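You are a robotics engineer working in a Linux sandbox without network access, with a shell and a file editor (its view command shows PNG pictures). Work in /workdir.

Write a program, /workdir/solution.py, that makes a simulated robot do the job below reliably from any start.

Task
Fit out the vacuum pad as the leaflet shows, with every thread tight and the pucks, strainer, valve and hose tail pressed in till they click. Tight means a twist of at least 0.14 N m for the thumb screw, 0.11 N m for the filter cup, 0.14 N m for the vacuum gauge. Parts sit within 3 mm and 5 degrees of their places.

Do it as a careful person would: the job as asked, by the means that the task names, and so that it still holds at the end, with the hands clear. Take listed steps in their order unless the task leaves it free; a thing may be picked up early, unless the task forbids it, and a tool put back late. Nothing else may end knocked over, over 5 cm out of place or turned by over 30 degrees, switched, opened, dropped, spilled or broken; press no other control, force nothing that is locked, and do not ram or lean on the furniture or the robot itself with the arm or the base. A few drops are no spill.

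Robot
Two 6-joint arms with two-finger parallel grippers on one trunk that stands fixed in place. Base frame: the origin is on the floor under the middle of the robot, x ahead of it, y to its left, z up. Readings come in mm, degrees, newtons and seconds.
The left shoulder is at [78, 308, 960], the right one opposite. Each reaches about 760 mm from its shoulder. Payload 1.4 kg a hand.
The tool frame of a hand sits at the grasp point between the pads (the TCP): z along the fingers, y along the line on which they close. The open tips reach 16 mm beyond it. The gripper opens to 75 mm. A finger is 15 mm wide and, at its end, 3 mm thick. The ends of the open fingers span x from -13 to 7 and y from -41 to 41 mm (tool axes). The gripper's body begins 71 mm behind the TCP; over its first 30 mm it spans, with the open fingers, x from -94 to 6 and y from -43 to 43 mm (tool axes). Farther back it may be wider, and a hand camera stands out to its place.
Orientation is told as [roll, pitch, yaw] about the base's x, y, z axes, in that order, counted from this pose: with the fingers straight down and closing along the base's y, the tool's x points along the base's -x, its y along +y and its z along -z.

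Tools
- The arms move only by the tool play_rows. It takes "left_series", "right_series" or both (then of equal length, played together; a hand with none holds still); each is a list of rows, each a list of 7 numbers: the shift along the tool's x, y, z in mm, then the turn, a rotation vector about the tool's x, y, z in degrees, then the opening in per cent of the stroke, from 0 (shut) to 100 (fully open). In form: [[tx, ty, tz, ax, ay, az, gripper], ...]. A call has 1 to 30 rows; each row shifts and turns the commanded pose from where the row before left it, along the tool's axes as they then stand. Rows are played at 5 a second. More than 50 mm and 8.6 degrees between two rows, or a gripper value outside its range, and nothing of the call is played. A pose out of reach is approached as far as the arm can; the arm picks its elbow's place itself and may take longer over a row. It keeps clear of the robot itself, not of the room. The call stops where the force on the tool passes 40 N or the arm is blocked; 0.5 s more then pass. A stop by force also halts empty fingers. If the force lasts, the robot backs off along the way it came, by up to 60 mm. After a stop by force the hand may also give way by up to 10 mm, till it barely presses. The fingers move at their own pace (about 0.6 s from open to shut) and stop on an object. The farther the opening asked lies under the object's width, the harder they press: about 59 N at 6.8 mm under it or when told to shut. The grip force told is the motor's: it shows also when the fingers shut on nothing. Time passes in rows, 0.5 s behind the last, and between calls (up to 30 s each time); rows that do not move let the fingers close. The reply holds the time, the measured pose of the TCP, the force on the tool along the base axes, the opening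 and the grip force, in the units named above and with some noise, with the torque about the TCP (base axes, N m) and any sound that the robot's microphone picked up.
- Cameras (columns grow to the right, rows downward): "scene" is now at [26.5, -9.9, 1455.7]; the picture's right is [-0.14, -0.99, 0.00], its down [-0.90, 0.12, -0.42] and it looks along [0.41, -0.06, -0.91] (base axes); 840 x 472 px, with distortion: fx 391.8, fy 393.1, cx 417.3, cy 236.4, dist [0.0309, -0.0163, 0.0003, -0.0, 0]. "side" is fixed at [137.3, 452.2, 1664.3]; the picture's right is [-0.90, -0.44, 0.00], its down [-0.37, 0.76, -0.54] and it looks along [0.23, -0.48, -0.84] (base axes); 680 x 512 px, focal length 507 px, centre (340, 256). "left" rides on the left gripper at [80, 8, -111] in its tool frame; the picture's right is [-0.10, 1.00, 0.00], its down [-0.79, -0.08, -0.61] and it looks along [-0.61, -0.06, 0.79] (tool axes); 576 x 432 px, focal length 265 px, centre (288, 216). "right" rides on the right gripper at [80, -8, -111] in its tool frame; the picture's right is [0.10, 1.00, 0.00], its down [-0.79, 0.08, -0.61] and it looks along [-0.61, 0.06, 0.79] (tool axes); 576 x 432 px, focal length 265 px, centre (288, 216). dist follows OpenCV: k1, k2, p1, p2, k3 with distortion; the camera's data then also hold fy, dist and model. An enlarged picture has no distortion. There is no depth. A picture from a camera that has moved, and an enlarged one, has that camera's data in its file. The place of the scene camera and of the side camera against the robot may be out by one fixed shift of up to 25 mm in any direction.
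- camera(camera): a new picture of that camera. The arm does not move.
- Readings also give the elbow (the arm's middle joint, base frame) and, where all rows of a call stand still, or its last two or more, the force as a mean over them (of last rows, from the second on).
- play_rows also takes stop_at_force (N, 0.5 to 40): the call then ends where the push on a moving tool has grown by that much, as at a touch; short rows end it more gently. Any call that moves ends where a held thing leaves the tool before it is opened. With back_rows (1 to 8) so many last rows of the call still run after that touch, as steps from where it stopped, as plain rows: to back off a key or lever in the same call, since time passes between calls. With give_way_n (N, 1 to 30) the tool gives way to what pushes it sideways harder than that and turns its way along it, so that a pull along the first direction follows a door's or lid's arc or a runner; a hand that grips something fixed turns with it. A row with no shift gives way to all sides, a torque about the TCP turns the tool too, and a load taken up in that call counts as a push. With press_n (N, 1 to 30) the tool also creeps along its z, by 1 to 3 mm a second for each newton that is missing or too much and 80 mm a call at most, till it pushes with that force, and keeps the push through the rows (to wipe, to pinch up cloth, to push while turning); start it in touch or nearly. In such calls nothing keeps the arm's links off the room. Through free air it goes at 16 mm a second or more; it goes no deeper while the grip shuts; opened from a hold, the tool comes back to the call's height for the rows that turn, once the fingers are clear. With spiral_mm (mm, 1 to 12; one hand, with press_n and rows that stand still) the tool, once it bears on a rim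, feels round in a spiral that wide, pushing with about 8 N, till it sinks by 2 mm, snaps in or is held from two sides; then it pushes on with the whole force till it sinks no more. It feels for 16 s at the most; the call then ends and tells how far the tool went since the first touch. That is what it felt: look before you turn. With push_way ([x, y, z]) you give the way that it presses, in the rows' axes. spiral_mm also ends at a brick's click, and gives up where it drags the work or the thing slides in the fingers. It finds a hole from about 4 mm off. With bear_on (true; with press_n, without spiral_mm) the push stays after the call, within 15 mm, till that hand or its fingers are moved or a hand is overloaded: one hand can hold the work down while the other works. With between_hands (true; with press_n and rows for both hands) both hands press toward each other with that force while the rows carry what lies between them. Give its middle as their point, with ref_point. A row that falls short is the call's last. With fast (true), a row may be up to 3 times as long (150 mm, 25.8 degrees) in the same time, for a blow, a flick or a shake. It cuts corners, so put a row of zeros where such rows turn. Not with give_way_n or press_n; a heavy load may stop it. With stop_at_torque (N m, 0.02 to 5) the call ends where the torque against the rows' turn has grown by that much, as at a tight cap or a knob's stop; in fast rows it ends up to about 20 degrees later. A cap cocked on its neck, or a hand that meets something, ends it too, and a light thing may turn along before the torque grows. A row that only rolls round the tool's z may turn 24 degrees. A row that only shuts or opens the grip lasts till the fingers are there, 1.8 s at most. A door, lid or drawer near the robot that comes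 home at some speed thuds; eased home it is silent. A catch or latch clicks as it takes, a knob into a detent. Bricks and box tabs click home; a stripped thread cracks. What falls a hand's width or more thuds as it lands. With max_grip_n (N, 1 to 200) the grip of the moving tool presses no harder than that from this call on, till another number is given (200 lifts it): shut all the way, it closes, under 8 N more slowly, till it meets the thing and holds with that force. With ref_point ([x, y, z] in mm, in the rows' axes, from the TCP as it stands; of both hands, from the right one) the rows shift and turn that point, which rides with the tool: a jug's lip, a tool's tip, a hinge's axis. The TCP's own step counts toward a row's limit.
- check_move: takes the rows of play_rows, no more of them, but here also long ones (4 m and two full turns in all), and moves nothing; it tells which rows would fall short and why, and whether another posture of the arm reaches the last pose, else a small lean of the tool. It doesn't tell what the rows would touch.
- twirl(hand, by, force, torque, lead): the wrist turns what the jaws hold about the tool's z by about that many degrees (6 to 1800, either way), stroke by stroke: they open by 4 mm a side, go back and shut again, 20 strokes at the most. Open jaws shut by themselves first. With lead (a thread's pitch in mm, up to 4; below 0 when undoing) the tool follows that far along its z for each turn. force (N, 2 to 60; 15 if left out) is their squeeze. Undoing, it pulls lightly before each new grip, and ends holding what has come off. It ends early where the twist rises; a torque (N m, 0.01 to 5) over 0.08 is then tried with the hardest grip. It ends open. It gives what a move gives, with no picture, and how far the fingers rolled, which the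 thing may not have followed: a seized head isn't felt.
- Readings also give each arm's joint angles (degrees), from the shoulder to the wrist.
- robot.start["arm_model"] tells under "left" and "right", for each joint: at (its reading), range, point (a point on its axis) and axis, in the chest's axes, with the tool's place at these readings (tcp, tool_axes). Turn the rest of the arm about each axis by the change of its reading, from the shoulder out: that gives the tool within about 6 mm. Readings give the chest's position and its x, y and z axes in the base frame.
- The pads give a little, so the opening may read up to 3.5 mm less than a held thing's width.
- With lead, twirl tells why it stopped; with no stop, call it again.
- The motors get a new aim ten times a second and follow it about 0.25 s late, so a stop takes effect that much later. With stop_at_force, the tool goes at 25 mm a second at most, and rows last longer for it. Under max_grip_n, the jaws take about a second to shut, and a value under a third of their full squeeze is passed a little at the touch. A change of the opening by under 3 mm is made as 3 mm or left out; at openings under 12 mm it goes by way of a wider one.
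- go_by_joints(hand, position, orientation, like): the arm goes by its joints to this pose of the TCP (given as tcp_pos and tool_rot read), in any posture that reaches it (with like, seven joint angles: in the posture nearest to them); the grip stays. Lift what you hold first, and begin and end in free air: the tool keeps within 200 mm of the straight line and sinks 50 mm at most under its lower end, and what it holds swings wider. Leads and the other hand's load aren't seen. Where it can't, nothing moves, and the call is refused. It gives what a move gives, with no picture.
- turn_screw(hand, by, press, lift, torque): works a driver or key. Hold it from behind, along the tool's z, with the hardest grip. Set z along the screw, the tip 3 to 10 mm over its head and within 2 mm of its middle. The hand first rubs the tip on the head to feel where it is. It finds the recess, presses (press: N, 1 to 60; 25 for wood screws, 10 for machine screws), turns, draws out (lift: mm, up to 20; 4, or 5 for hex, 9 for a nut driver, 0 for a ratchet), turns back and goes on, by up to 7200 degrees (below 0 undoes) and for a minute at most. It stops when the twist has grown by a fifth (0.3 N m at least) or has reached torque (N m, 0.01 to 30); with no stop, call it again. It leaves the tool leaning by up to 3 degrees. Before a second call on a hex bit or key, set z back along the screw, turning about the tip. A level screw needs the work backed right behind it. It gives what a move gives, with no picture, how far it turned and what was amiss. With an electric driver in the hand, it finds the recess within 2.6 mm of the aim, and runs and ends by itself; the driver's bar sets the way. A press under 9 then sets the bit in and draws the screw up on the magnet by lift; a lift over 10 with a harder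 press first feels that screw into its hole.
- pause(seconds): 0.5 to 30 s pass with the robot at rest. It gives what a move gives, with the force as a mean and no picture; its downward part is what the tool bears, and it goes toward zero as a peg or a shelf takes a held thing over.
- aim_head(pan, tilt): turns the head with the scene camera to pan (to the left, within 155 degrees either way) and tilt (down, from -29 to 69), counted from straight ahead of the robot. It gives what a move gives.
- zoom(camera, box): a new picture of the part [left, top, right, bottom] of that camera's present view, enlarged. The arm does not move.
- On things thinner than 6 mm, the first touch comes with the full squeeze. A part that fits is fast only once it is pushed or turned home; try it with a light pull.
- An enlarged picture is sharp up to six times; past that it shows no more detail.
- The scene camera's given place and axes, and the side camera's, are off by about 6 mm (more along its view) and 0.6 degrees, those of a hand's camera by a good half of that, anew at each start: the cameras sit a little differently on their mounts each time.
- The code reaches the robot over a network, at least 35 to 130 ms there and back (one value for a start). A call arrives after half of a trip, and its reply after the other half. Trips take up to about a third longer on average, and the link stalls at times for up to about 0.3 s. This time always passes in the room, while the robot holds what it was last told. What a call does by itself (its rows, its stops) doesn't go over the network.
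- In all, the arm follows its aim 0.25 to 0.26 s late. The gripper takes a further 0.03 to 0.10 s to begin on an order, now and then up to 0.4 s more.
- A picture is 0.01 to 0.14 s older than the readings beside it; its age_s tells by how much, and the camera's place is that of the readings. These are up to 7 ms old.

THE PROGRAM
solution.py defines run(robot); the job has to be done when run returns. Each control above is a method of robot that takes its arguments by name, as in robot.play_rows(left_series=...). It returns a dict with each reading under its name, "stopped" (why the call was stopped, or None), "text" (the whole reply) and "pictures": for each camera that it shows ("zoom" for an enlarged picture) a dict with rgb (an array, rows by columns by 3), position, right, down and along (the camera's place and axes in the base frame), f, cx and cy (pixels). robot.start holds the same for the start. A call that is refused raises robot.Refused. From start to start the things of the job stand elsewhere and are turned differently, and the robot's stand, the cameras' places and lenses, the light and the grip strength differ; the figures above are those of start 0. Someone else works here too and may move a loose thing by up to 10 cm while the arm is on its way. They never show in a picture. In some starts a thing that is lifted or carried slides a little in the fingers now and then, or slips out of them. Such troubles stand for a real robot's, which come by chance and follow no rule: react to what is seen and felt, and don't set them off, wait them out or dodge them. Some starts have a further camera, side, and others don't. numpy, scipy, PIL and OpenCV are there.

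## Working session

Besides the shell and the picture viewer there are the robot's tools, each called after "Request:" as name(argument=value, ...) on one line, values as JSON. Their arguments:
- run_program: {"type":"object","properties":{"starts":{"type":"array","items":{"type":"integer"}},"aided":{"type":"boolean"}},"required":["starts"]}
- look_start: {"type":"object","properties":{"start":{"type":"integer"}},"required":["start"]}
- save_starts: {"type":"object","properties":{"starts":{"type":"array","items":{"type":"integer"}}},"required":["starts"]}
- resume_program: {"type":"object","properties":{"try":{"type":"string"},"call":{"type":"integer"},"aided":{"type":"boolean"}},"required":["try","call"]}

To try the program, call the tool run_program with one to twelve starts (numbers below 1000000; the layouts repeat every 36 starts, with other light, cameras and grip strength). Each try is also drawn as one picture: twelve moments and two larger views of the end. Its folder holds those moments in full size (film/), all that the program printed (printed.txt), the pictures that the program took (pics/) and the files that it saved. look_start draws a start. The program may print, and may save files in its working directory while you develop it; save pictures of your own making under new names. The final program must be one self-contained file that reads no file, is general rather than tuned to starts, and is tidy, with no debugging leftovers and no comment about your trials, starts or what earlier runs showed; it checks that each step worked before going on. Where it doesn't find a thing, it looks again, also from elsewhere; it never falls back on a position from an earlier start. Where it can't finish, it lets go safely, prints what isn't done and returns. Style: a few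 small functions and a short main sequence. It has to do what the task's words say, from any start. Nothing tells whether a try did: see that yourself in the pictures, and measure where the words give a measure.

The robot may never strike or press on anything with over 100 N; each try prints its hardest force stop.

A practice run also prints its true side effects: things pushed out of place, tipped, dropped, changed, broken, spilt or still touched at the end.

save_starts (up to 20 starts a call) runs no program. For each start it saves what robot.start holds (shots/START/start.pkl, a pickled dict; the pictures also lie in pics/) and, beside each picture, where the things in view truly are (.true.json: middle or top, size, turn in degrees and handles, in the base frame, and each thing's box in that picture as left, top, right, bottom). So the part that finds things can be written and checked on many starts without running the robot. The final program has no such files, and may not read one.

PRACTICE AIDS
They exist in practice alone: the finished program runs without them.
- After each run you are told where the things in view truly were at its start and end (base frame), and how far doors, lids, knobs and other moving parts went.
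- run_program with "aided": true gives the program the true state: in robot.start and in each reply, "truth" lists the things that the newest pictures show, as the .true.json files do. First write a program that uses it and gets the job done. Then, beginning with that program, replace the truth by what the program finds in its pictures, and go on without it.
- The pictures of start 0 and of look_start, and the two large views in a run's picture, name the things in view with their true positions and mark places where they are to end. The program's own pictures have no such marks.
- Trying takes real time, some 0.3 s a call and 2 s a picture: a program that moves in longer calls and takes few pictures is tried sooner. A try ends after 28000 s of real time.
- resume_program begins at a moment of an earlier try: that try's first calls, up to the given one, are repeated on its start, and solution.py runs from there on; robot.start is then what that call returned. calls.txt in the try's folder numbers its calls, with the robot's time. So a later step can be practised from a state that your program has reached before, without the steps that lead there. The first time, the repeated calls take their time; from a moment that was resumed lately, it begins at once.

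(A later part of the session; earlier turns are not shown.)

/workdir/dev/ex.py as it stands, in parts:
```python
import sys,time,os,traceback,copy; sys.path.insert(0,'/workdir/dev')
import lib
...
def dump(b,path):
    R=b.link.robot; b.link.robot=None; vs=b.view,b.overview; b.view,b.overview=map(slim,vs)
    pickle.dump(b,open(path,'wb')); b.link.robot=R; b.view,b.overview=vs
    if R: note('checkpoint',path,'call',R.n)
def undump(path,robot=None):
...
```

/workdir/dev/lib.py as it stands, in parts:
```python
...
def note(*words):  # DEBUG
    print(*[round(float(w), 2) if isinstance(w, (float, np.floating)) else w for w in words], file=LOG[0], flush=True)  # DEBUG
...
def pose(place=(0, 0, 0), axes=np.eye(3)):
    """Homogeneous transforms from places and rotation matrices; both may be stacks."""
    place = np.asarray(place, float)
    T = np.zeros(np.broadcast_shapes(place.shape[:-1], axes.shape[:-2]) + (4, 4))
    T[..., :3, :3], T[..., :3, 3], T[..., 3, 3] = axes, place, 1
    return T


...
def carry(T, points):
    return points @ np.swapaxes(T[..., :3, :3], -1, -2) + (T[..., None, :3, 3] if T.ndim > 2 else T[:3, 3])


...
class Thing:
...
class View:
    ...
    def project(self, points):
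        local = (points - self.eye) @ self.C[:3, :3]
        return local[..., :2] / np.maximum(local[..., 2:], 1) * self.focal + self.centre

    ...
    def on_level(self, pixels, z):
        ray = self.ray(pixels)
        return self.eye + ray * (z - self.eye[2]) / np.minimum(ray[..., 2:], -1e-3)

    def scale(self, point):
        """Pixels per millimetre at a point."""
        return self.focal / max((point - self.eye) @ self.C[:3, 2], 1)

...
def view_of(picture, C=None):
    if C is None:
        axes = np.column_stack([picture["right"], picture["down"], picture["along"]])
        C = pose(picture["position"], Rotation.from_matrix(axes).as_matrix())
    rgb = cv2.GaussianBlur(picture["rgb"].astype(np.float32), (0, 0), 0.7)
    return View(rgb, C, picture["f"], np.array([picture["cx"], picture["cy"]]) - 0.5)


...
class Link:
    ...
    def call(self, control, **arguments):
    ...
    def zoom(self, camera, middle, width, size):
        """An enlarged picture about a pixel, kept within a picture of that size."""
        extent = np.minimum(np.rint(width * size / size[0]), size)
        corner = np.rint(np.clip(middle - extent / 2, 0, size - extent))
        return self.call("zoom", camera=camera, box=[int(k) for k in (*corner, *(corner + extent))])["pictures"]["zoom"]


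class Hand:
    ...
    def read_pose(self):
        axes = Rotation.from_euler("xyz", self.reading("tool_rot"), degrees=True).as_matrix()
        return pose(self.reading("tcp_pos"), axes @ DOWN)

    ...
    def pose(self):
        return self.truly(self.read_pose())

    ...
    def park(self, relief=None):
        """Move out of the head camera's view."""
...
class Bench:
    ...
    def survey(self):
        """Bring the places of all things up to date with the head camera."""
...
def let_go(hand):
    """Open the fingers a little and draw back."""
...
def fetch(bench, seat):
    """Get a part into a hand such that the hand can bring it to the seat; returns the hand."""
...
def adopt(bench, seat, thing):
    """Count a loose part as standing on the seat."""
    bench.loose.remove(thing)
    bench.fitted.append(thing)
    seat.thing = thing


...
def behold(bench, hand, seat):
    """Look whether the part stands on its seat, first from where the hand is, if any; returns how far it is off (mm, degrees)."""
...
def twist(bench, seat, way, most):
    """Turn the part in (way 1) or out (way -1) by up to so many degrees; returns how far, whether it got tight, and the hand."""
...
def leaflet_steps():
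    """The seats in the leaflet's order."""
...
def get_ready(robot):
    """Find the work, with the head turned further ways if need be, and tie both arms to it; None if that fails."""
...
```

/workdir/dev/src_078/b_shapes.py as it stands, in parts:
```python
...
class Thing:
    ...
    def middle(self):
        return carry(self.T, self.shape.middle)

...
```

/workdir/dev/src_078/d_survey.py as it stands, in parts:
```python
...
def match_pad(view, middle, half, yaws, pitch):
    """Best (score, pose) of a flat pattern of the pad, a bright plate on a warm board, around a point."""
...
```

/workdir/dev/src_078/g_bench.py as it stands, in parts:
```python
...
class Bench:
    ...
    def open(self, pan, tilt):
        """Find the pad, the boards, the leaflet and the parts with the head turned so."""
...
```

```bash
cd /workdir; sed -n 55,182p src/h_skills.py; sed -n 226,283p src/h_skills.py; sed -n 100,168p src/b_shapes.py
```

```text
def take(bench, thing, route):
    """Pick up a loose part in a way that suits its route; returns the hand."""
    grasp = route.grasp(thing, bench.relief(thing), bench.random)
    bench.inspect(grasp.hand if grasp else bench.nearest_hand(thing.middle()), thing)
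    for _ in range(4):
        grasp = plan_grasp(bench, thing, route)
        hand, before = grasp.hand, squared(thing)
        note("take", thing.kind, hand.name, grasp.cost, grasp.effort, "tilt", angle_between(grasp.tool[:3, 2], -Z), grasp.width, grasp.opening)  # DEBUG
        bench.use(hand)
        hand.travel(hover(grasp.tool), bench.relief(), min(grasp.opening, 75))
        view = hand.look(thing.middle(), thing.shape.radius + 15)
        poses = thing.T @ turn(X, [0, 16, -16] if norm(gap(thing.T, before)) > 10 else [0])
        seen = locate(view, thing.kind, poses, 10, bench.around(hand, thing), (3, 3, 0.8, 1.5, 1.5, 3), 1)
        shot("hover", view, [seen], others=hand.fingers())  # DEBUG
        bench.confirm(hand, view, thing, seen)
        tool = squared(thing) @ inv(before) @ grasp.tool
        if norm(gap(grasp.tool, tool) / [1, 1, 1, 4, 4, 4]) < 5:
            break
    hand.line(hover(tool, 14))
    hand.settle(tool)
    missed = gap(tool, hand.pose())
    width = hand.grip(0, SQUEEZE.get(thing.kind, 200)) if norm(missed[:3]) < 4 else 0
    note(" grip", width, missed)  # DEBUG
    if not -4 < width - grasp.width < 2:
        hand.grip(min(grasp.opening, 75))
        hand.line(hover(tool))
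        bench.misses += 1
        bench.doubted += [Thing(thing.kind, thing.T)] * (bench.misses > 1)
        raise Trouble(f"the fingers missed the {thing.kind}")
    hand.held, hand.width, hand.source = thing, grasp.width, hand.pose()
    hand.hold = inv(tool @ step(missed * [1, 0, 1, 0, 1, 0])) @ squared(thing)
    lift(hand)
    if "strip" in thing.kind:
        tell_side(hand, (width + hand.reading("grip_width")) / 2)
    bench.sight_held(hand, hand.look(thing.middle(), thing.shape.radius + 10))
    return hand


def lift(hand):
    """Raise the held part, or leave it where it is if a thread holds it there."""
    here = hand.pose()
    hand.line(hover(here, 14), 7)
    note(" lifted", (hand.pose() - here)[2, 3], hand.reading("ft_force"))  # DEBUG
    if hand.held.threaded and (hand.pose() - here)[2, 3] < 4:
        hand.line(here, 7)
        raise Trouble(f"the {let_go(hand).kind} is stuck")
    with contextlib.suppress(OutOfReach):
        hand.line(hover(here), 12)


def tell_side(hand, width):
    """A strip is a millimetre higher than wide, so the fingers' width tells which of its faces they hold."""
    note(" strip width", width, hand.width)  # DEBUG
    if abs(hand.hold[1, 1]) < 0.95 and abs(hand.hold[1, 2]) < 0.95:
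        return
    hand.width = 13 if width > 11.15 else 12
    if (hand.width == 13) != (abs(hand.hold[1, 2]) > 0.7):
        hand.hold = hand.hold @ turn(X, 90)
        hand.held.T = hand.pose() @ hand.hold


def let_go(hand):
    """Open the fingers a little and draw back."""
    here, thing = hand.pose(), hand.held
    hand.follow([here], rest=0)
    hand.held = None
    hand.grip(hand.width + 8)
    with contextlib.suppress(OutOfReach):
        hand.line(hover(here, 12), 8, rest=0)
        hand.line(hover(here))
    return thing


def tip_over(hand):
    """Bear a tilted strip's edge on the ground and draw the opening fingers out level, so that it falls toward them."""
    here = pose(-3 * Z) @ hand.pose()
    back = unit((hover(here) - here)[:3, 3] * [1, 1, 0])
    hand.line(here, 1.5, push=-2 * Z, rest=2)
    hand.play(hand.lead(pose(np.outer(np.arange(4, 29, 4), back)) @ here, -2 * Z), [0, 0] + [hand.width + 8] * 5)


def set_down(bench, hand, route):
    """Lay the held part on the spot from which its route goes on best."""
    costs, stop = route.by_stop(hand, one_grip(hand))
    tool, rest = stop(0) if np.isfinite(costs[0]) else (pose(2 * Z) @ hand.source, hand.source @ hand.hold)
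    note("set down", costs[0], tool[:3, 3], "tilt", angle_between(tool[:3, 2], -Z), angle_between((tool @ hand.hold)[:3, 2], Z))  # DEBUG
    hand.travel(hover(tool), route.relief)
    hand.line(hover(tool, 8))
    hand.settle(tool)
    held, resting = (carry(T, hand.held.shape.corners)[:, 2].min() for T in (tool @ hand.hold, rest))
    hand.line(pose((resting - held) * Z) @ tool, 1.5)
    if abs(tool[2, 1]) > 0.6:
        tip_over(hand)
    let_go(hand).T = rest


def choose(bench, seat):
    """The loose part to bring to a seat: one that lies on it already, else the handiest of those that are well seen."""
    kind = seat.kind
    if not of_kind(kind, bench.trusted() if bench.failures % 2 else bench.loose):
        bench.scout(kind)
    things = of_kind(kind, bench.loose)
    near = [thing for thing in things if norm(thing.middle() - seat.pose(bench)[:3, 3]) < 25 + thing.shape.radius / 2]
    things = near or of_kind(kind, bench.trusted()) or things
    if len(things) == 1:
        return things[0]
    route = bench.route(kind, seat.goal(bench))
    grasps = [route.grasp(thing, bench.relief(thing), bench.random) for thing in things]
    return things[np.argmin([grasp.cost if grasp else np.inf for grasp in grasps])]


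def fetch(bench, seat):
    """Get a part into a hand such that the hand can bring it to the seat; returns the hand."""
    kind = seat.kind
    for _ in range(5):
        thing = choose(bench, seat)
        route = bench.route(kind, seat.goal(bench), thing)
        hand = take(bench, thing, route)
        straight = bench.route(kind, seat.goal(bench, LEEWAY)).straight(hand, one_grip(hand))[0][0]
        if straight < RESTAGE + 10 or straight < route.by_stop(hand, one_grip(hand))[0][0] + 3:
            return hand
        set_down(bench, hand, route)
    raise Trouble(f"no fitting grip on the {kind}")


# ---------------------------------------------------------------- fitting parts

def peck_in(bench, hand, seat):
    """Dip the part onto its opening, each time a little elsewhere, until it sinks in."""
    def dip(aim, *heights):
        hand.follow(tool_at(pose(np.outer(seat.entry + np.array(heights), Z)) @ aim))
        return offset()[:3] - seat.entry * Z

    landings = [-1.1, -1.1]
    for n in range(24):
        if n % 8 == 0:
            tool_at, offset = arrive(bench, hand, seat, pose((seat.entry + 12) * Z))
            centre = dip(np.eye(4), 13, 13, 10, 7, 4) * [-0.6, -0.6, 0]
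            note("  dry", offset())  # DEBUG
        if n % 4 == 0:
            take_aim(bench, hand, seat)
        skew = np.sin(2.1 * n) * min(1, n / 6) * (seat.kind == "fence")
        aim = pose(centre + carry(turn(Z, 137.5 * n), (0.55 + n // 8 * 0.25) * np.sqrt(n % 8) * X)) @ turn(Z, skew)
        rim = sorted(landings)[-2]
        landings.append(dip(aim, 10, 10, 7, 4, 1, -2, -5)[2])
        note("  peck", aim[:2, 3] - centre[:2], offset()[:3] - seat.entry * Z, hand.reading("ft_force")[2])  # DEBUG
        if landings[-1] < rim - 1.6 and dip(aim, -7, -9)[2] < rim - 3.4:
            break
    else:
        raise Trouble(f"the {seat.kind} does not find its hole")
    note("  sank", offset(), hand.reading("ft_force")[2])  # DEBUG
    hand.line(pose(-min(offset()[2] - 5, 25) * Z * (seat.kind == "cup")) @ hand.pose(), 3)
    stir(hand, (0, 2, 4, 5, 2, 0) if seat.fasten is screw_home else (0,))
    for aside in 2.5 * SPINS[np.arange(8) * 9 % 24, :3, 0]:
        if offset()[2] > seat.ready - 1.7 and seat.fasten is screw_home:
            dip(pose(aside) @ aim, *(offset()[2] - seat.entry + np.array([2.5, 2.5, 0, -3])))
            note("   jog", offset())  # DEBUG
    note("  down", offset(), hand.reading("ft_force")[2])  # DEBUG


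def stir(hand, radii):
    """Circle with the held part under a light push, so that it drops as deep as it will."""
    centre = hand.pose()
    for radius in radii:
        centre[2, 3] = hand.pose()[2, 3] - 1
        hand.follow(pose(radius * SPINS[::3 if radius else 12, :3, 0]) @ centre, -2.5 * Z, rest=0)
        note("   stir", hand.pose()[:3, 3] - centre[:3, 3], hand.reading("ft_force")[2])  # DEBUG


def slide_in(bench, hand, seat):
    """Set the manifold on the pad's board and slide its nipple into the plate."""
    tool_at, offset = arrive(bench, hand, seat, pose([0, -18, 14]))
    inward = seat.pose(bench)[:3, 1]
    for n in range(10):
        aside = 0.7 * (n // 2) * (-1) ** (n // 2)
        hand.settle(tool_at(pose([aside, -15, 1])))
        hand.line(tool_at(pose([aside, -15, 0])), push=-1.5 * Z)
        hand.line(tool_at(pose([aside, 0, 0])), 2, push=1.5 * inward - 1.5 * Z, rest=2)
        note("  slide", offset())  # DEBUG
        if offset()[1] > -8:
            hand.line(tool_at(pose(Y)), 2, push=4.5 * inward - 1.5 * Z, rest=3)
            note("  slide", offset())  # DEBUG
            return
    raise Trouble("the manifold's nipple does not find its hole")
        shape, own_eye = self.shape, carry(inv(self.T), eye)
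        a, b = (((own_eye - shape.points) * face).sum(1) > 0 for face in (shape.face_a, shape.face_b))
        index = np.flatnonzero((a != b) | (a & b & shape.drawn) | (rims & shape.rim & (a & b | (shape.material == "clear"))))
        index = index[~shape.blocks(shape.points[index], own_eye)]
        for other in others:
            index = index[~other.hides(carry(self.T, shape.points[index]), eye)]
        return index


def of_kind(kind, things):
    return [thing for thing in things if thing.kind == kind]


PUCK_HOLES = list(itertools.product((38, -38), (27, -27)))
BOARD = box("pine", (-140, 140), (-115, 115), (0, 18))
PLATE = box("metal", (-89.3, 89.3), (-74.7, 74.7), (-17, 0))
SIDEWAYS = pose([0, 0, 8.5]) @ turn(X, -90)
SHAPES = {
    "pad": Shape([PLATE, box("wood", (-106, 134), (-183, 87), (-37, -17))],
                 [frame("metal", 81.6, 66.6, 0, -1), frame("metal", 68.4, 53.4, 0, 1), hole("metal", 0, 0, 0, 6)]
                 + [hole("metal", x, y, 0, 3.3) for x, y in PUCK_HOLES]
                 + [hole("wood", 114, y, -17, 4.5) for y in (-50, 50)]
                 + [hole("wood", x, -145, -17, 3) for x in (-40, 40)], spacing=3),
    "plate": Shape([PLATE], spacing=8),
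    "left board": Shape([BOARD], [hole("pine", -110, y, 18, 3.6) for y in (75, 25, -25, -75)]
                        + [hole("pine", x, -90, 18, 4.6) for x in (-20, 80)], spacing=4),
    "right board": Shape([BOARD, drum("beech", 3.5, 18, 29, at=pose([-11, 81, 0]), sides=8)],
                         [hole("pine", -110, y, 18, r) for y, r in ((80, 4.6), (25, 6.2), (-30, 3.3), (-85, 3.3))]
                         + [hole("pine", x, 80, 18, 4.6) for x in (-60, 100)], spacing=4),
    "leaflet": Shape([("paper", carry(turn(Y, 29), box("paper", (0, 2), (-217, 217), (0, 302))[1])),
                      box("paper", (15, 190), (-217, 217), (0, 3))], spacing=8),
    "manifold": Shape([box("metal", (-82, 82), (-18, 18), (0, 24)), box("metal", (-55, 55), (-48, -18), (0, 6)),
                       drum("brass", 14, 24, 30, 0.8, at=pose(-28 * X)), drum("brass", 3.5, 30, 41, 0.8, at=pose(-28 * X)),
                       drum("brass", 7, 18, 34, at=SIDEWAYS, sides=6), drum("brass", 2.5, 34, 46, 0.6, at=SIDEWAYS)],
                      [hole("metal", x, 0, 24, 4.6) for x in (-67, 22, 66.5)] + [hole("metal", x, -36, 6, 3.8) for x in (-40, 40)],
                      spacing=2.5),
    "screw": Shape([drum("black", 11, 20, 32, 0.8), drum("black", 6.5, 0, 20), drum("steel", 2.5, -14, 0, 0.6)]),
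    "puck": Shape([drum("blue", 10, 0, 8, 0.8), drum("blue", 3, -9, 0, 0.6)]),
    "strainer": Shape([drum("bronze", 9.5, 0, 8, 0.8), drum("bronze", 5.5, -8, 0, 0.6)]),
    "long strip": Shape([box("black", (-81, 81), (-5.7, 5.7), (-6.1, 6.1))], spacing=2),
    "short strip": Shape([box("black", (-53, 53), (-5.7, 5.7), (-6.1, 6.1))], spacing=2),
    "fence": Shape([box("beech", (-70, 70), (-7.6, 7.6), (0, 35.6))]
                   + [drum("beech", 4, -12, 0, 0.6, at=pose(x * X)) for x in (-50, 50)], spacing=2),
    "cartridge": Shape([drum("cream", 9, 0, 24, 0.5)], [hole("cream", 0, 0, 24, 4)]),
    "cup": Shape([drum("clear", 18, 0, 36.8, 0.5), drum("clear", 18, 36.8, 40, 0.5)]),
    "gauge": Shape([drum("black", 21, 11, 30, 1.8), drum("brass", 7, 0, 11, sides=6), drum("brass", 4, -11, 0, 0.6)],
                   [hole("black", 0, 0, 30, 19.2), ("paper", hole("paper", 0, 0, 30, 19.2)[1][::-1])]),
    "hose tail": Shape([drum("brass", 7.5, 0, 14, 0.8), drum("brass", 4.2, 14, 32.5, 0.8), drum("brass", 4, -11, 0, 0.6)]),
    "valve": Shape([drum("red", 10, 18, 28, 1.2), drum("brass", 8, 0, 18, 0.6), drum("brass", 4, -11, 0, 0.6)]),
}

# how many there are, what gives them away, the size of such a patch, the least share of the part that shows it,
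# the quality of a sure match, and the tilts at which they lie
Part = collections.namedtuple("Part", "count clues patch share sure rests")
PARTS = {
    "manifold": Part(1, ["brass"], 14, 0.02, 0.62, []),
    "fence": Part(1, ["beech"], 30, 0.55, 0.72, []),
    "puck": Part(4, ["blue"], 10, 0.4, 0.7, [51, 90]),
    "valve": Part(1, ["red"], 8, 0.15, 0.55, [80, 90]),
    "long strip": Part(2, ["black"], 10, 0.62, 0.8, []),
    "short strip": Part(2, ["black"], 10, 0.62, 0.76, []),
    "gauge": Part(1, ["whiter", "black"], 30, 0.52, 0.52, [54, 90]),
    "screw": Part(2, ["black"], 14, 0.42, 0.62, [78, 90]),
    "strainer": Part(1, ["bronze"], 10, 0.4, 0.72, [64, 90]),
    "hose tail": Part(1, ["brass"], 8, 0.4, 0.62, [75, 90, 105]),
    "cartridge": Part(1, ["whiter"], 12, 0.09, 0.6, [90]),
    "cup": Part(1, ["greener"], 30, 0.25, 0.5, [90]),
}
WEIGHTS = {"manifold": 4.6}  # newtons
```

```bash
cd /workdir; for s in 12 17; do grep -B14 -A3 JOLT runs/049_start$s/log.txt | cut -c1-150; grep "=====\|JOLT" runs/049_start$s/log.txt | grep -B1 JOLT | cut -c1-60; done; cat dev/dbg.py | head -60
cat > solution.py <<'E'
import numpy as np, time
def pad(r):
    t = r.get("truth"); t = t["things"] if isinstance(t, dict) else t
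    return t and [(x["name"][:5], x["centre"], x["yaw"], x["tilt"]) for x in t if "strip" in x["name"] or "pad" in x["name"]]
def run(robot):
    print(pad(robot.start))
    r = robot.camera(camera="scene"); print(pad(r)); print(r["truth"][0] if isinstance(r["truth"], list) else r["truth"].keys())
    r = robot.play_rows(right_series=[[0,0,0,0,0,0,0]]*3, max_grip_n=24); print(pad(r), list(r["pictures"]))
    r = robot.play_rows(right_series=[[5,0,0,0,0,0,0]]*6); print(pad(r), r["right_ft_force"], list(r["pictures"]))
    r = robot.camera(camera="scene"); print(pad(r))
E
```

```text
arrive cartridge 0.41 tilt 0.29
 work manifold 0.71 [-1.6 -0.7 -0.7  0.1 -0.1 -0.1]
 held 0.42 [-0.1 -0.  -0.   0.   0.   0. ]
   #96 aim
  dry [-0.4 -0.2 15.2 -0.   0.  -0.1]
 work manifold 0.71 [-0.1  0.5 -0.2  0.  -0.1 -0. ]
 held 0.42 [-0.1  0.  -0.  -0.  -0.  -0. ]
   #97 aim
  peck [0. 0.] [ 1.4 -0.  -3.9] 2.4
  peck [-0.4  0.4] [ 0.  -0.5 -4. ] 1.8
  peck [ 0.1 -0.8] [ 1.2 -0.8 -4.5] 2.7
  sank [ 1.  -0.5  6.2 -0.1 -0.2 -0. ] 3.9
   stir [ 0.  -1.6 -1.1] 1.4
  down [ 1.1 -2.4  4.4 -0.5 -0.3 -0. ] 1.4
JOLT 1606.8 [('persist', 2147), ('fit_part', 2090), ('let_go', 1630), ('follow', 966)] [[0, 0, 0, 0], [1, 1, 2, 22], [0, 0, 0, 0], [0, 0, 0, 0], [0, 1
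 work manifold 0.73 [ 0.1 -0.7  0.2  0.  -0.1  0. ]
measure cartridge 0.8 [-0.7  0.1  1.4 -0.2 -0.  -0. ]
   TRUE cartridge [ -28. -109.   25.] 16.0 0
===== 13 cartridge 1558.5
JOLT 1606.8 [('persist', 2147), ('fit_part', 2090), ('let_go
   stir [ 0.6 -1.5  0.9] 4.0
   stir [ 0.1 -0.4  1.3] 3.3
  down [ 0.2  0.6  2.2  0.2 -0.2  0.4] 3.3
again 9
 lifted 5.59 [0.8, -0.3, -2.3]
arrive gauge 0.39 tilt 0.33
 work manifold 0.58 [ 0.2  0.8  0.2  0.1 -0.1  0.1]
 held 0.67 [ 0.  -0.8  1.1 -3.  -0.2 -0. ]
   #103 aim
  dry [ 0.3 -1.3 10.5 -0.2 -0.1  0.1]
 work manifold 0.56 [-0.   0.   0.   0.1 -0.  -0. ]
 held 0.68 [-0.   0.   0.1 -0.  -0.  -0. ]
   #104 aim
  peck [0. 0.] [-0.3  0.2 -5.6] 1.9
JOLT 1903.0 [('fit_part', 2089), ('peck_in', 1737), ('dip', 1721), ('follow', 966)] [[0, 0, 0, 0], [0, 0, 0, 0], [0, 0, 2, 21], [0, 0, 0, 0], [0, 1, 0
  sank [-0.5  0.6  3.1  0.   0.  -0.1] 3.8
   stir [ 0.7 -0.8  0.5] 3.7
   stir [ 0.5 -1.3  0.7] 4.3
===== 15 gauge 1843.2
JOLT 1903.0 [('fit_part', 2089), ('peck_in', 1737), ('dip', 
import numpy as np, cv2, pickle
def overlay(view, things, others=(), crop=None, up=1, img=None, col=(255,0,255)):
    im=np.clip(view.rgb if img is None else img,0,255).astype(np.uint8)
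    if crop is None: lo=np.zeros(2,int); hi=view.size
    else:
        c=view.project(crop[0]); r=crop[1]*view.scale(crop[0]); lo=np.clip(c-r,0,view.size-2).astype(int); hi=np.clip(c+r,lo+2,view.size).astype(int)
    im=np.ascontiguousarray(im[lo[1]:hi[1],lo[0]:hi[0]])
    if up>20: up=up/max(im.shape[:2])
    im=cv2.resize(im,None,fx=up,fy=up,interpolation=cv2.INTER_CUBIC)
    for t in things:
        px=view.edges(t,[o for o in others if o is not t])[2]
        for u in (px-lo+.5)*up-.5:
            if 0<=u[0]<im.shape[1]-1 and 0<=u[1]<im.shape[0]-1: im[int(u[1]+.5),int(u[0]+.5)]=col
    return im
def sheet(ims,cols,out='/workdir/pics/m.png',labels=None):
    H=max(i.shape[0] for i in ims);W=max(i.shape[1] for i in ims);rows=(len(ims)+cols-1)//cols
    m=np.zeros((rows*H,min(cols,len(ims))*W,3),np.uint8)
    for k,i in enumerate(ims):
        y,x=k//cols*H,k%cols*W; m[y:y+i.shape[0],x:x+i.shape[1]]=i
        if labels: cv2.putText(m,labels[k],(x+2,y+12),0,.42,(255,255,0),1,cv2.LINE_AA)
    cv2.imwrite(out,m[...,::-1])
TRUTH=[None]
class Log:
    def __init__(s,robot,keep=True): s.r=robot;s.log=[];s.start=robot.start;s.Refused=robot.Refused;s.keep=keep;s.n=0
    def __getattr__(s,n):
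        def f(**k):
            s.n+=1
            try: r=getattr(s.r,n)(**k)
            except s.r.Refused as e:
                print('refused',n,e); raise
            if s.keep: s.log.append((n,k,r))
            if r.get('truth'): TRUTH[0]=r['truth']
            return r
        return f
    def save(s): pickle.dump((s.start,s.log),open('log.pkl','wb'))
```

Request:
resume_program(try="078_start48", call=1467, aided=true)

```text
start 48: the program ran to its end; ended at 1967 s after 4 calls; force stops 0; side effects: vp gauge is still touched; picture: runs/080_start48/film.png
truly, at the start (base frame, mm): vacuum pad middle [430.0, -40.0, 758.0], turned -90.0 degrees; long seal strip middle [460.0, 330.0, 764.0], turned -90.0 degrees; long seal strip middle [460.0, 286.0, 764.0], turned -90.0 degrees; short seal strip middle [302.0, 142.0, 764.0], turned 66.0 degrees; short seal strip middle [460.0, 198.0, 764.0], turned -90.0 degrees; wooden fence middle [460.0, 150.0, 770.0], turned 0.0 degrees; manifold block middle [530.0, -406.0, 778.0], turned -140.0 degrees; filter cartridge middle [418.0, -240.0, 770.0], turned -90.0 degrees; thumb screw middle [320.0, -350.0, 767.0], turned -90.0 degrees; thumb screw middle [337.0, -447.0, 748.0], turned -36.0 degrees; bronze strainer middle [320.0, -295.0, 758.0], turned -90.0 degrees; support puck middle [286.0, 405.0, 748.0], turned -176.0 degrees; support puck middle [320.0, 265.0, 757.0], turned -90.0 degrees; support puck middle [320.0, 215.0, 757.0], turned -90.0 degrees; support puck middle [424.0, 366.0, 748.0], turned -61.0 degrees; filter cup middle [472.0, -240.0, 778.0], turned -90.0 degrees
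truly, at the end (base frame, mm): vacuum pad middle [394.0, -40.0, 758.0], turned -90.0 degrees; long seal strip middle [380.0, -52.0, 779.0], turned -90.0 degrees; long seal strip middle [381.0, 117.0, 746.0], turned 53.0 degrees; short seal strip middle [303.0, 10.0, 782.0], turned 4.0 degrees; short seal strip middle [455.0, 8.0, 779.0], turned 180.0 degrees; wooden fence middle [494.0, 7.0, 772.0], turned -90.0 degrees; manifold block middle [380.0, -102.0, 780.0], turned -90.0 degrees; filter cartridge middle [352.0, -101.0, 802.0], turned 134.0 degrees; thumb screw middle [420.0, -138.0, 775.0], turned 141.0 degrees; thumb screw middle [340.0, -137.0, 775.0], turned 88.0 degrees; bronze strainer middle [380.0, 8.0, 777.0], turned -150.0 degrees; support puck middle [419.0, 34.0, 777.0], turned -177.0 degrees; support puck middle [342.0, -19.0, 777.0], turned -45.0 degrees; support puck middle [343.0, 35.0, 777.0], turned 0.0 degrees; support puck middle [418.0, -20.0, 777.0], turned -91.0 degrees; filter cup middle [352.0, -101.0, 804.0], turned -152.0 degrees
[('vacuu', [394.0, -40.0, 758.0], -90.0, 0), ('long ', [380.0, -52.0, 779.0], -90.0, 0), ('long ', [381.0, 117.0, 746.0], 53.0, 90), ('short', [303.0, 10.0, 782.0], 4.0, 20), ('short', [455.0, 8.0, 779.0], 180.0, 0)]
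[('vacuu', [394.0, -40.0, 758.0], -90.0, 0), ('long ', [380.0, -52.0, 779.0], -90.0, 0), ('long ', [381.0, 117.0, 746.0], 53.0, 90), ('short', [303.0, 10.0, 782.0], 4.0, 20), ('short', [455.0, 8.0, 779.0], 180.0, 0)]
{'name': 'vacuum pad', 'centre': [394.0, -40.0, 758.0], 'size': [270.0, 240.0, 37.0], 'yaw': -90.0, 'tilt': 0, 'foot_top_z': [740.0, 777.0]}
[('vacuu', [394.0, -40.0, 758.0], -90.0, 0), ('long ', [380.0, -52.0, 779.0], -90.0, 0), ('long ', [381.0, 117.0, 746.0], 53.0, 90), ('short', [303.0, 10.0, 782.0], 4.0, 20), ('short', [455.0, 8.0, 779.0], 180.0, 0)] []
[('vacuu', [394.0, -40.0, 758.0], -90.0, 0), ('long ', [380.0, -52.0, 779.0], -90.0, 0), ('long ', [381.0, 117.0, 746.0], 53.0, 90), ('short', [303.0, 10.0, 782.0], 4.0, 20), ('short', [455.0, 8.0, 779.0], 180.0, 0)] [-0.1, 6.0, 0.9] []
[('vacuu', [394.0, -40.0, 758.0], -90.0, 0), ('long ', [380.0, -52.0, 779.0], -90.0, 0), ('long ', [381.0, 117.0, 746.0], 53.0, 90), ('short', [303.0, 10.0, 782.0], 4.0, 20), ('short', [455.0, 8.0, 779.0], 180.0, 0)]
```

```bash
cd /workdir; cat >> dev/ex.py <<'E'

class Kick:
    """measures the pad's shift (head camera, a puck's centroid) after every arm call"""
    def __init__(s,b,log):
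        s.b,s.inner,s.on,s.last,s.events=b,log.r,False,None,[]; s.start,s.Refused=s.inner.start,s.inner.Refused; log.r=s
        s.p=carry(b.pad.T,np.array([-38,27,8.]))
    def where(s):
        h=s.b.head; c=h.project(s.p); e=np.rint(h.size/6); lo=np.rint(c-e/2)
        r=s.inner.zoom(camera='scene',box=[int(k) for k in (*lo,*(lo+e))]); v=view_of(r['pictures']['zoom'],h.C)
        w=np.clip((v.rgb[...,2]-v.rgb[...,0])/(v.rgb.sum(2)+1)*10-0.7,0,1); g=np.mgrid[:v.size[0],:v.size[1]].T
        w=w*(norm(g-v.project(s.p),axis=2)<22*v.scale(s.p)); m=w.sum()
        t=r['truth']; st=[(x['centre'][2],x['tilt']) for x in t if 'strip' in x['name']]
        return v.on_level((g*w[...,None]).sum((0,1))/max(m,1),s.p[2]),m,st
    def __getattr__(s,n):
        def f(**k):
            r=getattr(s.inner,n)(**k)
            if s.on and n=='play_rows':
                p,m,st=s.where()
                if s.last is None: s.last=p,m,st
                if abs(m/s.last[1]-1)<0.08:
                    d=(p-s.last[0])@s.b.pad.T[:3,:3]
                    if norm(d)>0.13 or st!=s.last[2]:
                        names=[x.name for x in traceback.extract_stack() if x.filename.endswith('lib.py')][:-3]
                        note('KICK %.2f %.2f'%tuple(d[:2]),r['time'],names,st if st!=s.last[2] else '',r['right_ft_force']); s.events.append('%s %.1f,%.1f%s'%(names[-2:],*d[:2],' STRIP' if st!=s.last[2] else ''))
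                    s.last=p,m,st; s.p=p
                else: note('  (hidden)',m/s.last[1])
            return r
        return f
def state48(robot):
    robot.play_rows(right_series=[[0,0,-10,0,0,0,68]]*7)
    if os.path.exists('/workdir/dev/ck/r48.pkl'):
        b=undump('/workdir/dev/ck/r48.pkl',robot); b.link.call('pause',seconds=0.5)
        for h in b.hands: h.aim=h.read_pose(); h.parked=False; h.park()
        return b
    b=get_ready(robot); b.seats=leaflet_steps(); b.loose=[]
    for k,s in enumerate(b.seats):
        if k not in (8,11,16,17): s.thing=Thing(s.kind,s.pose(b)); b.fitted.append(s.thing); s.done=True
    b.survey(); dump(b,'/workdir/dev/ck/r48.pkl'); return b
E
cat > solution.py <<'E'
import sys; sys.path.insert(0,'/workdir/dev'); from ex import *
@safe
def run(robot):
    b=state48(robot); print([(t.kind,round(t.quality,2)) for t in b.loose])
    seat=b.seats[15]; K=Kick(b,robot); seat.thing.T=seat.pose(b)@pose(3*Z)
    for n in range(3):
        K.on=False; note('===== cycle',n)
        twist(b,seat,-1,340)
        thing=seat.thing; b.fitted.remove(thing); b.loose.append(thing); seat.thing=None
        hand=fetch(b,seat); K.on=True; K.last=None
        seat.put(b,hand,seat); adopt(b,seat,let_go(hand)); behold(b,hand,seat)
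        twist(b,seat,1,100)
        print(n,K.events); K.events=[]
E
```

```text
(no output)
```

Request:
resume_program(try="078_start48", call=1467, aided=true)

```text
start 48: the program ran to its end; ended at 1965 s after 1 calls; force stops 0; side effects: none; picture: runs/081_start48/film.png
truly, at the start (base frame, mm): vacuum pad middle [430.0, -40.0, 758.0], turned -90.0 degrees; long seal strip middle [460.0, 330.0, 764.0], turned -90.0 degrees; long seal strip middle [460.0, 286.0, 764.0], turned -90.0 degrees; short seal strip middle [302.0, 142.0, 764.0], turned 66.0 degrees; short seal strip middle [460.0, 198.0, 764.0], turned -90.0 degrees; wooden fence middle [460.0, 150.0, 770.0], turned 0.0 degrees; manifold block middle [530.0, -406.0, 778.0], turned -140.0 degrees; filter cartridge middle [418.0, -240.0, 770.0], turned -90.0 degrees; thumb screw middle [320.0, -350.0, 767.0], turned -90.0 degrees; thumb screw middle [337.0, -447.0, 748.0], turned -36.0 degrees; bronze strainer middle [320.0, -295.0, 758.0], turned -90.0 degrees; support puck middle [286.0, 405.0, 748.0], turned -176.0 degrees; support puck middle [320.0, 265.0, 757.0], turned -90.0 degrees; support puck middle [320.0, 215.0, 757.0], turned -90.0 degrees; support puck middle [424.0, 366.0, 748.0], turned -61.0 degrees; filter cup middle [472.0, -240.0, 778.0], turned -90.0 degrees
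truly, at the end (base frame, mm): vacuum pad middle [394.0, -40.0, 758.0], turned -90.0 degrees; long seal strip middle [380.0, -52.0, 779.0], turned -90.0 degrees; long seal strip middle [381.0, 117.0, 746.0], turned 53.0 degrees; short seal strip middle [303.0, 10.0, 782.0], turned 4.0 degrees; short seal strip middle [455.0, 8.0, 779.0], turned 180.0 degrees; wooden fence middle [494.0, 7.0, 772.0], turned -90.0 degrees; manifold block middle [380.0, -102.0, 780.0], turned -90.0 degrees; filter cartridge middle [352.0, -101.0, 802.0], turned 134.0 degrees; thumb screw middle [420.0, -138.0, 775.0], turned 141.0 degrees; thumb screw middle [340.0, -137.0, 775.0], turned 88.0 degrees; bronze strainer middle [380.0, 8.0, 777.0], turned -150.0 degrees; support puck middle [419.0, 34.0, 777.0], turned -177.0 degrees; support puck middle [342.0, -19.0, 777.0], turned -45.0 degrees; support puck middle [343.0, 35.0, 777.0], turned 0.0 degrees; support puck middle [418.0, -20.0, 777.0], turned -91.0 degrees; filter cup middle [352.0, -101.0, 804.0], turned -152.0 degrees
ERR KeyError('left') [(4, 'run'), (182, 'state48'), (2322, 'get_ready'), (1318, '__init__'), (877, '__init__')]
cpu 0
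```

```bash
cd /workdir; python3 - <<'E'
s=open('dev/ex.py').read()
s=s.replace("    b=get_ready(robot); b.seats=leaflet_steps(); b.loose=[]\n","    robot.start=dict(robot.pause(seconds=0.5),pictures={n:robot.camera(camera=n)['pictures'][n] for n in ('left','right')})\n    b=get_ready(robot); b.seats=leaflet_steps(); b.loose=[]\n")
open('dev/ex.py','w').write(s)
E
```

```text
(no output)
```

Request:
resume_program(try="078_start48", call=1467, aided=true)

```text
start 48: the program ran to its end; ended at 1982 s after 24 calls; force stops 0; side effects: none; picture: runs/082_start48/film.png
truly, at the start (base frame, mm): vacuum pad middle [430.0, -40.0, 758.0], turned -90.0 degrees; long seal strip middle [460.0, 330.0, 764.0], turned -90.0 degrees; long seal strip middle [460.0, 286.0, 764.0], turned -90.0 degrees; short seal strip middle [302.0, 142.0, 764.0], turned 66.0 degrees; short seal strip middle [460.0, 198.0, 764.0], turned -90.0 degrees; wooden fence middle [460.0, 150.0, 770.0], turned 0.0 degrees; manifold block middle [530.0, -406.0, 778.0], turned -140.0 degrees; filter cartridge middle [418.0, -240.0, 770.0], turned -90.0 degrees; thumb screw middle [320.0, -350.0, 767.0], turned -90.0 degrees; thumb screw middle [337.0, -447.0, 748.0], turned -36.0 degrees; bronze strainer middle [320.0, -295.0, 758.0], turned -90.0 degrees; support puck middle [286.0, 405.0, 748.0], turned -176.0 degrees; support puck middle [320.0, 265.0, 757.0], turned -90.0 degrees; support puck middle [320.0, 215.0, 757.0], turned -90.0 degrees; support puck middle [424.0, 366.0, 748.0], turned -61.0 degrees; filter cup middle [472.0, -240.0, 778.0], turned -90.0 degrees
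truly, at the end (base frame, mm): vacuum pad middle [394.0, -40.0, 758.0], turned -90.0 degrees; long seal strip middle [380.0, -52.0, 779.0], turned -90.0 degrees; long seal strip middle [381.0, 117.0, 746.0], turned 53.0 degrees; short seal strip middle [303.0, 10.0, 782.0], turned 4.0 degrees; short seal strip middle [455.0, 8.0, 779.0], turned 180.0 degrees; wooden fence middle [494.0, 7.0, 772.0], turned -90.0 degrees; manifold block middle [380.0, -102.0, 780.0], turned -90.0 degrees; filter cartridge middle [352.0, -101.0, 802.0], turned 134.0 degrees; thumb screw middle [420.0, -138.0, 775.0], turned 141.0 degrees; thumb screw middle [340.0, -137.0, 775.0], turned 88.0 degrees; bronze strainer middle [380.0, 8.0, 777.0], turned -150.0 degrees; support puck middle [419.0, 34.0, 777.0], turned -177.0 degrees; support puck middle [342.0, -19.0, 777.0], turned -45.0 degrees; support puck middle [343.0, 35.0, 777.0], turned 0.0 degrees; support puck middle [418.0, -20.0, 777.0], turned -91.0 degrees; filter cup middle [352.0, -101.0, 804.0], turned -152.0 degrees
Looking again: the pad is not to be seen
Looking again: the pad is not to be seen
Looking again: the pad is not to be seen
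Looking again: the pad is not to be seen
ERR AttributeError("'NoneType' object has no attribute 'seats' and no __dict__ for setting new attributes") [(4, 'run'), (183, 'state48')]
cpu 2
```

```bash
cd /workdir; grep -n "^def " src/c_vision.py src/d_survey.py; sed -n '/^def spot_pad/,/^def /p' src/d_survey.py; sed -n '/^def refine/,/^def /p;/^def search/,/^def /p' src/c_vision.py src/d_survey.py
```

```text
src/c_vision.py:48:def view_of(picture, C=None):
src/c_vision.py:56:def nearest_edges(view, pixels, normals, reach):
src/c_vision.py:73:def dark_peak(view, pixel):
src/c_vision.py:81:def edge_equations(view, thing, others, reach):
src/c_vision.py:95:def fit(thing, view, others, spread, axes=np.eye(3)):
src/c_vision.py:112:def tones(view, rgb=None):
src/c_vision.py:129:def likeness(tone, material, close=False):
src/c_vision.py:136:def patch(view, point, half, pitch):
src/c_vision.py:149:def cover(view, things, grow):
src/c_vision.py:199:def locate(view, kind, poses, radius, others=(), spread=(10, 10), keep=3, taken=(), axes=np.eye(3)):
src/c_vision.py:213:def scatter(thing, view, angles, depth, count):
src/c_vision.py:220:def refine(view, thing, others=(), radius=6, angles=(2, 2, 2), depth=3, spread=(5, 5)):
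src/c_vision.py:225:def search(view, thing, others, radius, angle=6):
src/d_survey.py:7:def match_pad(view, middle, half, yaws, pitch):
src/d_survey.py:23:def spot_pad(view, height=775):
src/d_survey.py:33:def plate_white(view, T):
src/d_survey.py:39:def stitch(tiles, overview, focal):
src/d_survey.py:55:def attitudes(kind, heading=None, leaning=False):
src/d_survey.py:73:def peaks(image, size, least):
src/d_survey.py:85:def find_fixture(view, kind, place, others):
src/d_survey.py:92:def follow_flat(view, thing, others):
src/d_survey.py:99:def clue_maps(view, point):
src/d_survey.py:110:def resting_poses(kind, point, relief, eye, heading=None):
src/d_survey.py:128:def substance(view, thing, maps, hidden=()):
src/d_survey.py:135:def convincing(seen, leniency):
src/d_survey.py:141:def credit(thing, doubted):
src/d_survey.py:147:def recognise(view, thing, others, relief):
src/d_survey.py:172:def find_part(view, kind, maps, ground, relief, taken, doubted):
def spot_pad(view, height=775):
    """A rough pose of the pad anywhere in the view."""
    _, T = match_pad(view, view.on_level(view.centre, height), 600, range(0, 360, 8), 6)
    yaws = rotvec(T)[2] + np.arange(-6, 7, 1.5)
    score, T = max((match_pad(view, T[:3, 3] + rise * Z, 280, yaws, 3) for rise in (-20, 0, 20)), key=lambda found: found[0])
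    if score < 0.6:
        raise Trouble("the pad is not to be seen")
    return T


def plate_white(view, T):
def refine(view, thing, others=(), radius=6, angles=(2, 2, 2), depth=3, spread=(5, 5)):
    """A thing located again near its present pose."""
    return locate(view, thing.kind, scatter(thing, view, angles, depth, 16), radius, others, spread)


def search(view, thing, others, radius, angle=6):
def search(view, thing, others, radius, angle=6):
    """A large thing located again, though it may be far out in place and in attitude."""
    found = locate(view, thing.kind, scatter(thing, view, angle, radius / 2, 60), radius, others, keep=6)
    for _ in range(2):
        again = locate(view, thing.kind, scatter(found, view, 3, 14, 24), 18, others, keep=4)
        found = max(found, again, key=lambda thing: thing.quality)
    return found


# ---------------------------------------------------------------- the table as the head camera sees it

PAD_HEIGHT, BOARD_HEIGHT = 37, 18
SHARP = 1500  # focal length (pixels) of the enlarged view of the table


def match_pad(view, middle, half, yaws, pitch):
```

```bash
cd /workdir; python3 - <<'E'
s=open('dev/ex.py').read()
s=s.replace("    b=get_ready(robot); b.seats=leaflet_steps(); b.loose=[]\n","""    keep=lib.spot_pad,lib.locate
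    def on_pad(T):
        M=T@pose([0,-109,-17]); return [Thing(s.kind,(T if s.host=='pad' else M)@s.T) for k,s in enumerate(leaflet_steps()) if k not in (8,16,17)]
    def spot(view):
        _,T=match_pad(view,np.array([380,8,777.]),200,[-1.5,0,1.5],3); return T
    lib.spot_pad=spot
    lib.locate=lambda view,kind,poses,radius,others=(),*a,**k: keep[1](view,kind,poses,radius,list(others)+(on_pad(poses[0]) if kind=='pad' else []),*a,**k)
    b=get_ready(robot); lib.spot_pad,lib.locate=keep; print(b.pad.middle(),b.table); b.seats=leaflet_steps(); b.loose=[]
""")
open('dev/ex.py','w').write(s)
E
sed -n 7,22p src/d_survey.py; sed -n 195,222p src/c_vision.py
```

```text
def match_pad(view, middle, half, yaws, pitch):
    """Best (score, pose) of a flat pattern of the pad, a bright plate on a warm board, around a point."""
    corner, best = np.array([-118, -195, 0]), (-1, None)
    pattern = np.zeros((264 // pitch, 294 // pitch, 2), np.float32)
    pattern[12 // pitch:252 // pitch, 12 // pitch:282 // pitch] = 0, 0.7
    pattern[24 // pitch:207 // pitch, 120 // pitch:270 // pitch] = 0.8, 0
    grid = np.mgrid[-half:half:pitch, -half:half:pitch, :1].transpose(1, 2, 3, 0)[:, :, 0]
    for yaw in yaws:
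        points = carry(pose(middle) @ turn(Z, yaw), grid)
        tone = tones(view, view.sample(view.project(points)))
        scores = cv2.matchTemplate(tone[..., :2].copy(), pattern, cv2.TM_CCOEFF_NORMED)
        if scores.max() > best[0]:
            best = scores.max(), pose(points[np.unravel_index(scores.argmax(), scores.shape)]) @ turn(Z, yaw) @ pose(-corner)
    return best


        thing.quality = 0.45 + thing.score / max(thing.shown, 1)
        return thing


def locate(view, kind, poses, radius, others=(), spread=(10, 10), keep=3, taken=(), axes=np.eye(3)):
    """The thing that fits the view best, starting from the poses shifted by up to radius mm.

    The others may hide it, and the pixels of the things that are taken do not count for it."""
    things = [Thing(kind, T) for T in poses]
    matcher = Matcher(view, things[0].shape, np.mean([thing.middle() for thing in things], 0), radius, taken)
    for span in matcher.span, matcher.span // 4:
        things = sorted((matcher.slide(thing, others, span) for thing in things), key=lambda thing: -thing.score)[:4 * keep]
    for thing in things[:keep]:
        fit(thing, view, others, spread, axes)
        matcher.slide(thing, others, 0)
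    return max(things[:keep], key=lambda thing: thing.score)


def scatter(thing, view, angles, depth, count):
    """Poses around the thing's own: turned by up to the angles about x, y, z and moved along the line of sight."""
    spread = np.vstack([np.zeros(4), (np.arange(1, count)[:, None] * np.sqrt([2, 3, 5, 7])) % 1 * 2 - 1])
    middle = thing.middle()
    return pose(middle + spread[:, 3:] * depth * unit(middle - view.eye)) @ turn(spread[:, :3] * angles) @ pose(-middle) @ thing.T


def refine(view, thing, others=(), radius=6, angles=(2, 2, 2), depth=3, spread=(5, 5)):
    """A thing located again near its present pose."""
    return locate(view, thing.kind, scatter(thing, view, angles, depth, 16), radius, others, spread)
```

Request:
resume_program(try="078_start48", call=1467, aided=true)

```text
start 48: the program ran to its end; ended at 2502 s after 474 calls; force stops 0; side effects: none; picture: runs/083_start48/film.png
truly, at the start (base frame, mm): vacuum pad middle [430.0, -40.0, 758.0], turned -90.0 degrees; long seal strip middle [460.0, 330.0, 764.0], turned -90.0 degrees; long seal strip middle [460.0, 286.0, 764.0], turned -90.0 degrees; short seal strip middle [302.0, 142.0, 764.0], turned 66.0 degrees; short seal strip middle [460.0, 198.0, 764.0], turned -90.0 degrees; wooden fence middle [460.0, 150.0, 770.0], turned 0.0 degrees; manifold block middle [530.0, -406.0, 778.0], turned -140.0 degrees; filter cartridge middle [418.0, -240.0, 770.0], turned -90.0 degrees; thumb screw middle [320.0, -350.0, 767.0], turned -90.0 degrees; thumb screw middle [337.0, -447.0, 748.0], turned -36.0 degrees; bronze strainer middle [320.0, -295.0, 758.0], turned -90.0 degrees; support puck middle [286.0, 405.0, 748.0], turned -176.0 degrees; support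 puck middle [320.0, 265.0, 757.0], turned -90.0 degrees; support puck middle [320.0, 215.0, 757.0], turned -90.0 degrees; support puck middle [424.0, 366.0, 748.0], turned -61.0 degrees; filter cup middle [472.0, -240.0, 778.0], turned -90.0 degrees
truly, at the end (base frame, mm): vacuum pad middle [394.0, -41.0, 758.0], turned -90.0 degrees; long seal strip middle [380.0, -53.0, 779.0], turned -90.0 degrees; long seal strip middle [381.0, 117.0, 746.0], turned 53.0 degrees; short seal strip middle [303.0, 10.0, 782.0], turned 4.0 degrees; short seal strip middle [455.0, 7.0, 779.0], turned 180.0 degrees; wooden fence middle [494.0, 7.0, 772.0], turned -91.0 degrees; manifold block middle [379.0, -102.0, 780.0], turned -90.0 degrees; filter cartridge middle [352.0, -101.0, 802.0], turned 134.0 degrees; thumb screw middle [420.0, -138.0, 775.0], turned 141.0 degrees; thumb screw middle [340.0, -138.0, 775.0], turned 88.0 degrees; bronze strainer middle [380.0, 7.0, 777.0], turned -150.0 degrees; support puck middle [419.0, 34.0, 777.0], turned -177.0 degrees; support puck middle [342.0, -20.0, 777.0], turned -45.0 degrees; support puck middle [343.0, 34.0, 777.0], turned 0.0 degrees; support puck middle [418.0, -20.0, 777.0], turned -91.0 degrees; filter cup middle [351.0, -101.0, 804.0], turned -152.0 degrees
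[373.6 -39.5 758.8] 740.2695957240934
[('valve', np.float64(0.8)), ('long strip', np.float64(0.9)), ('short strip', np.float64(0.63)), ('hose tail', np.float64(0.66))]
0 []
1 ["['peck_in', 'dip'] 0.1,-0.2"]
2 []
cpu 148
```

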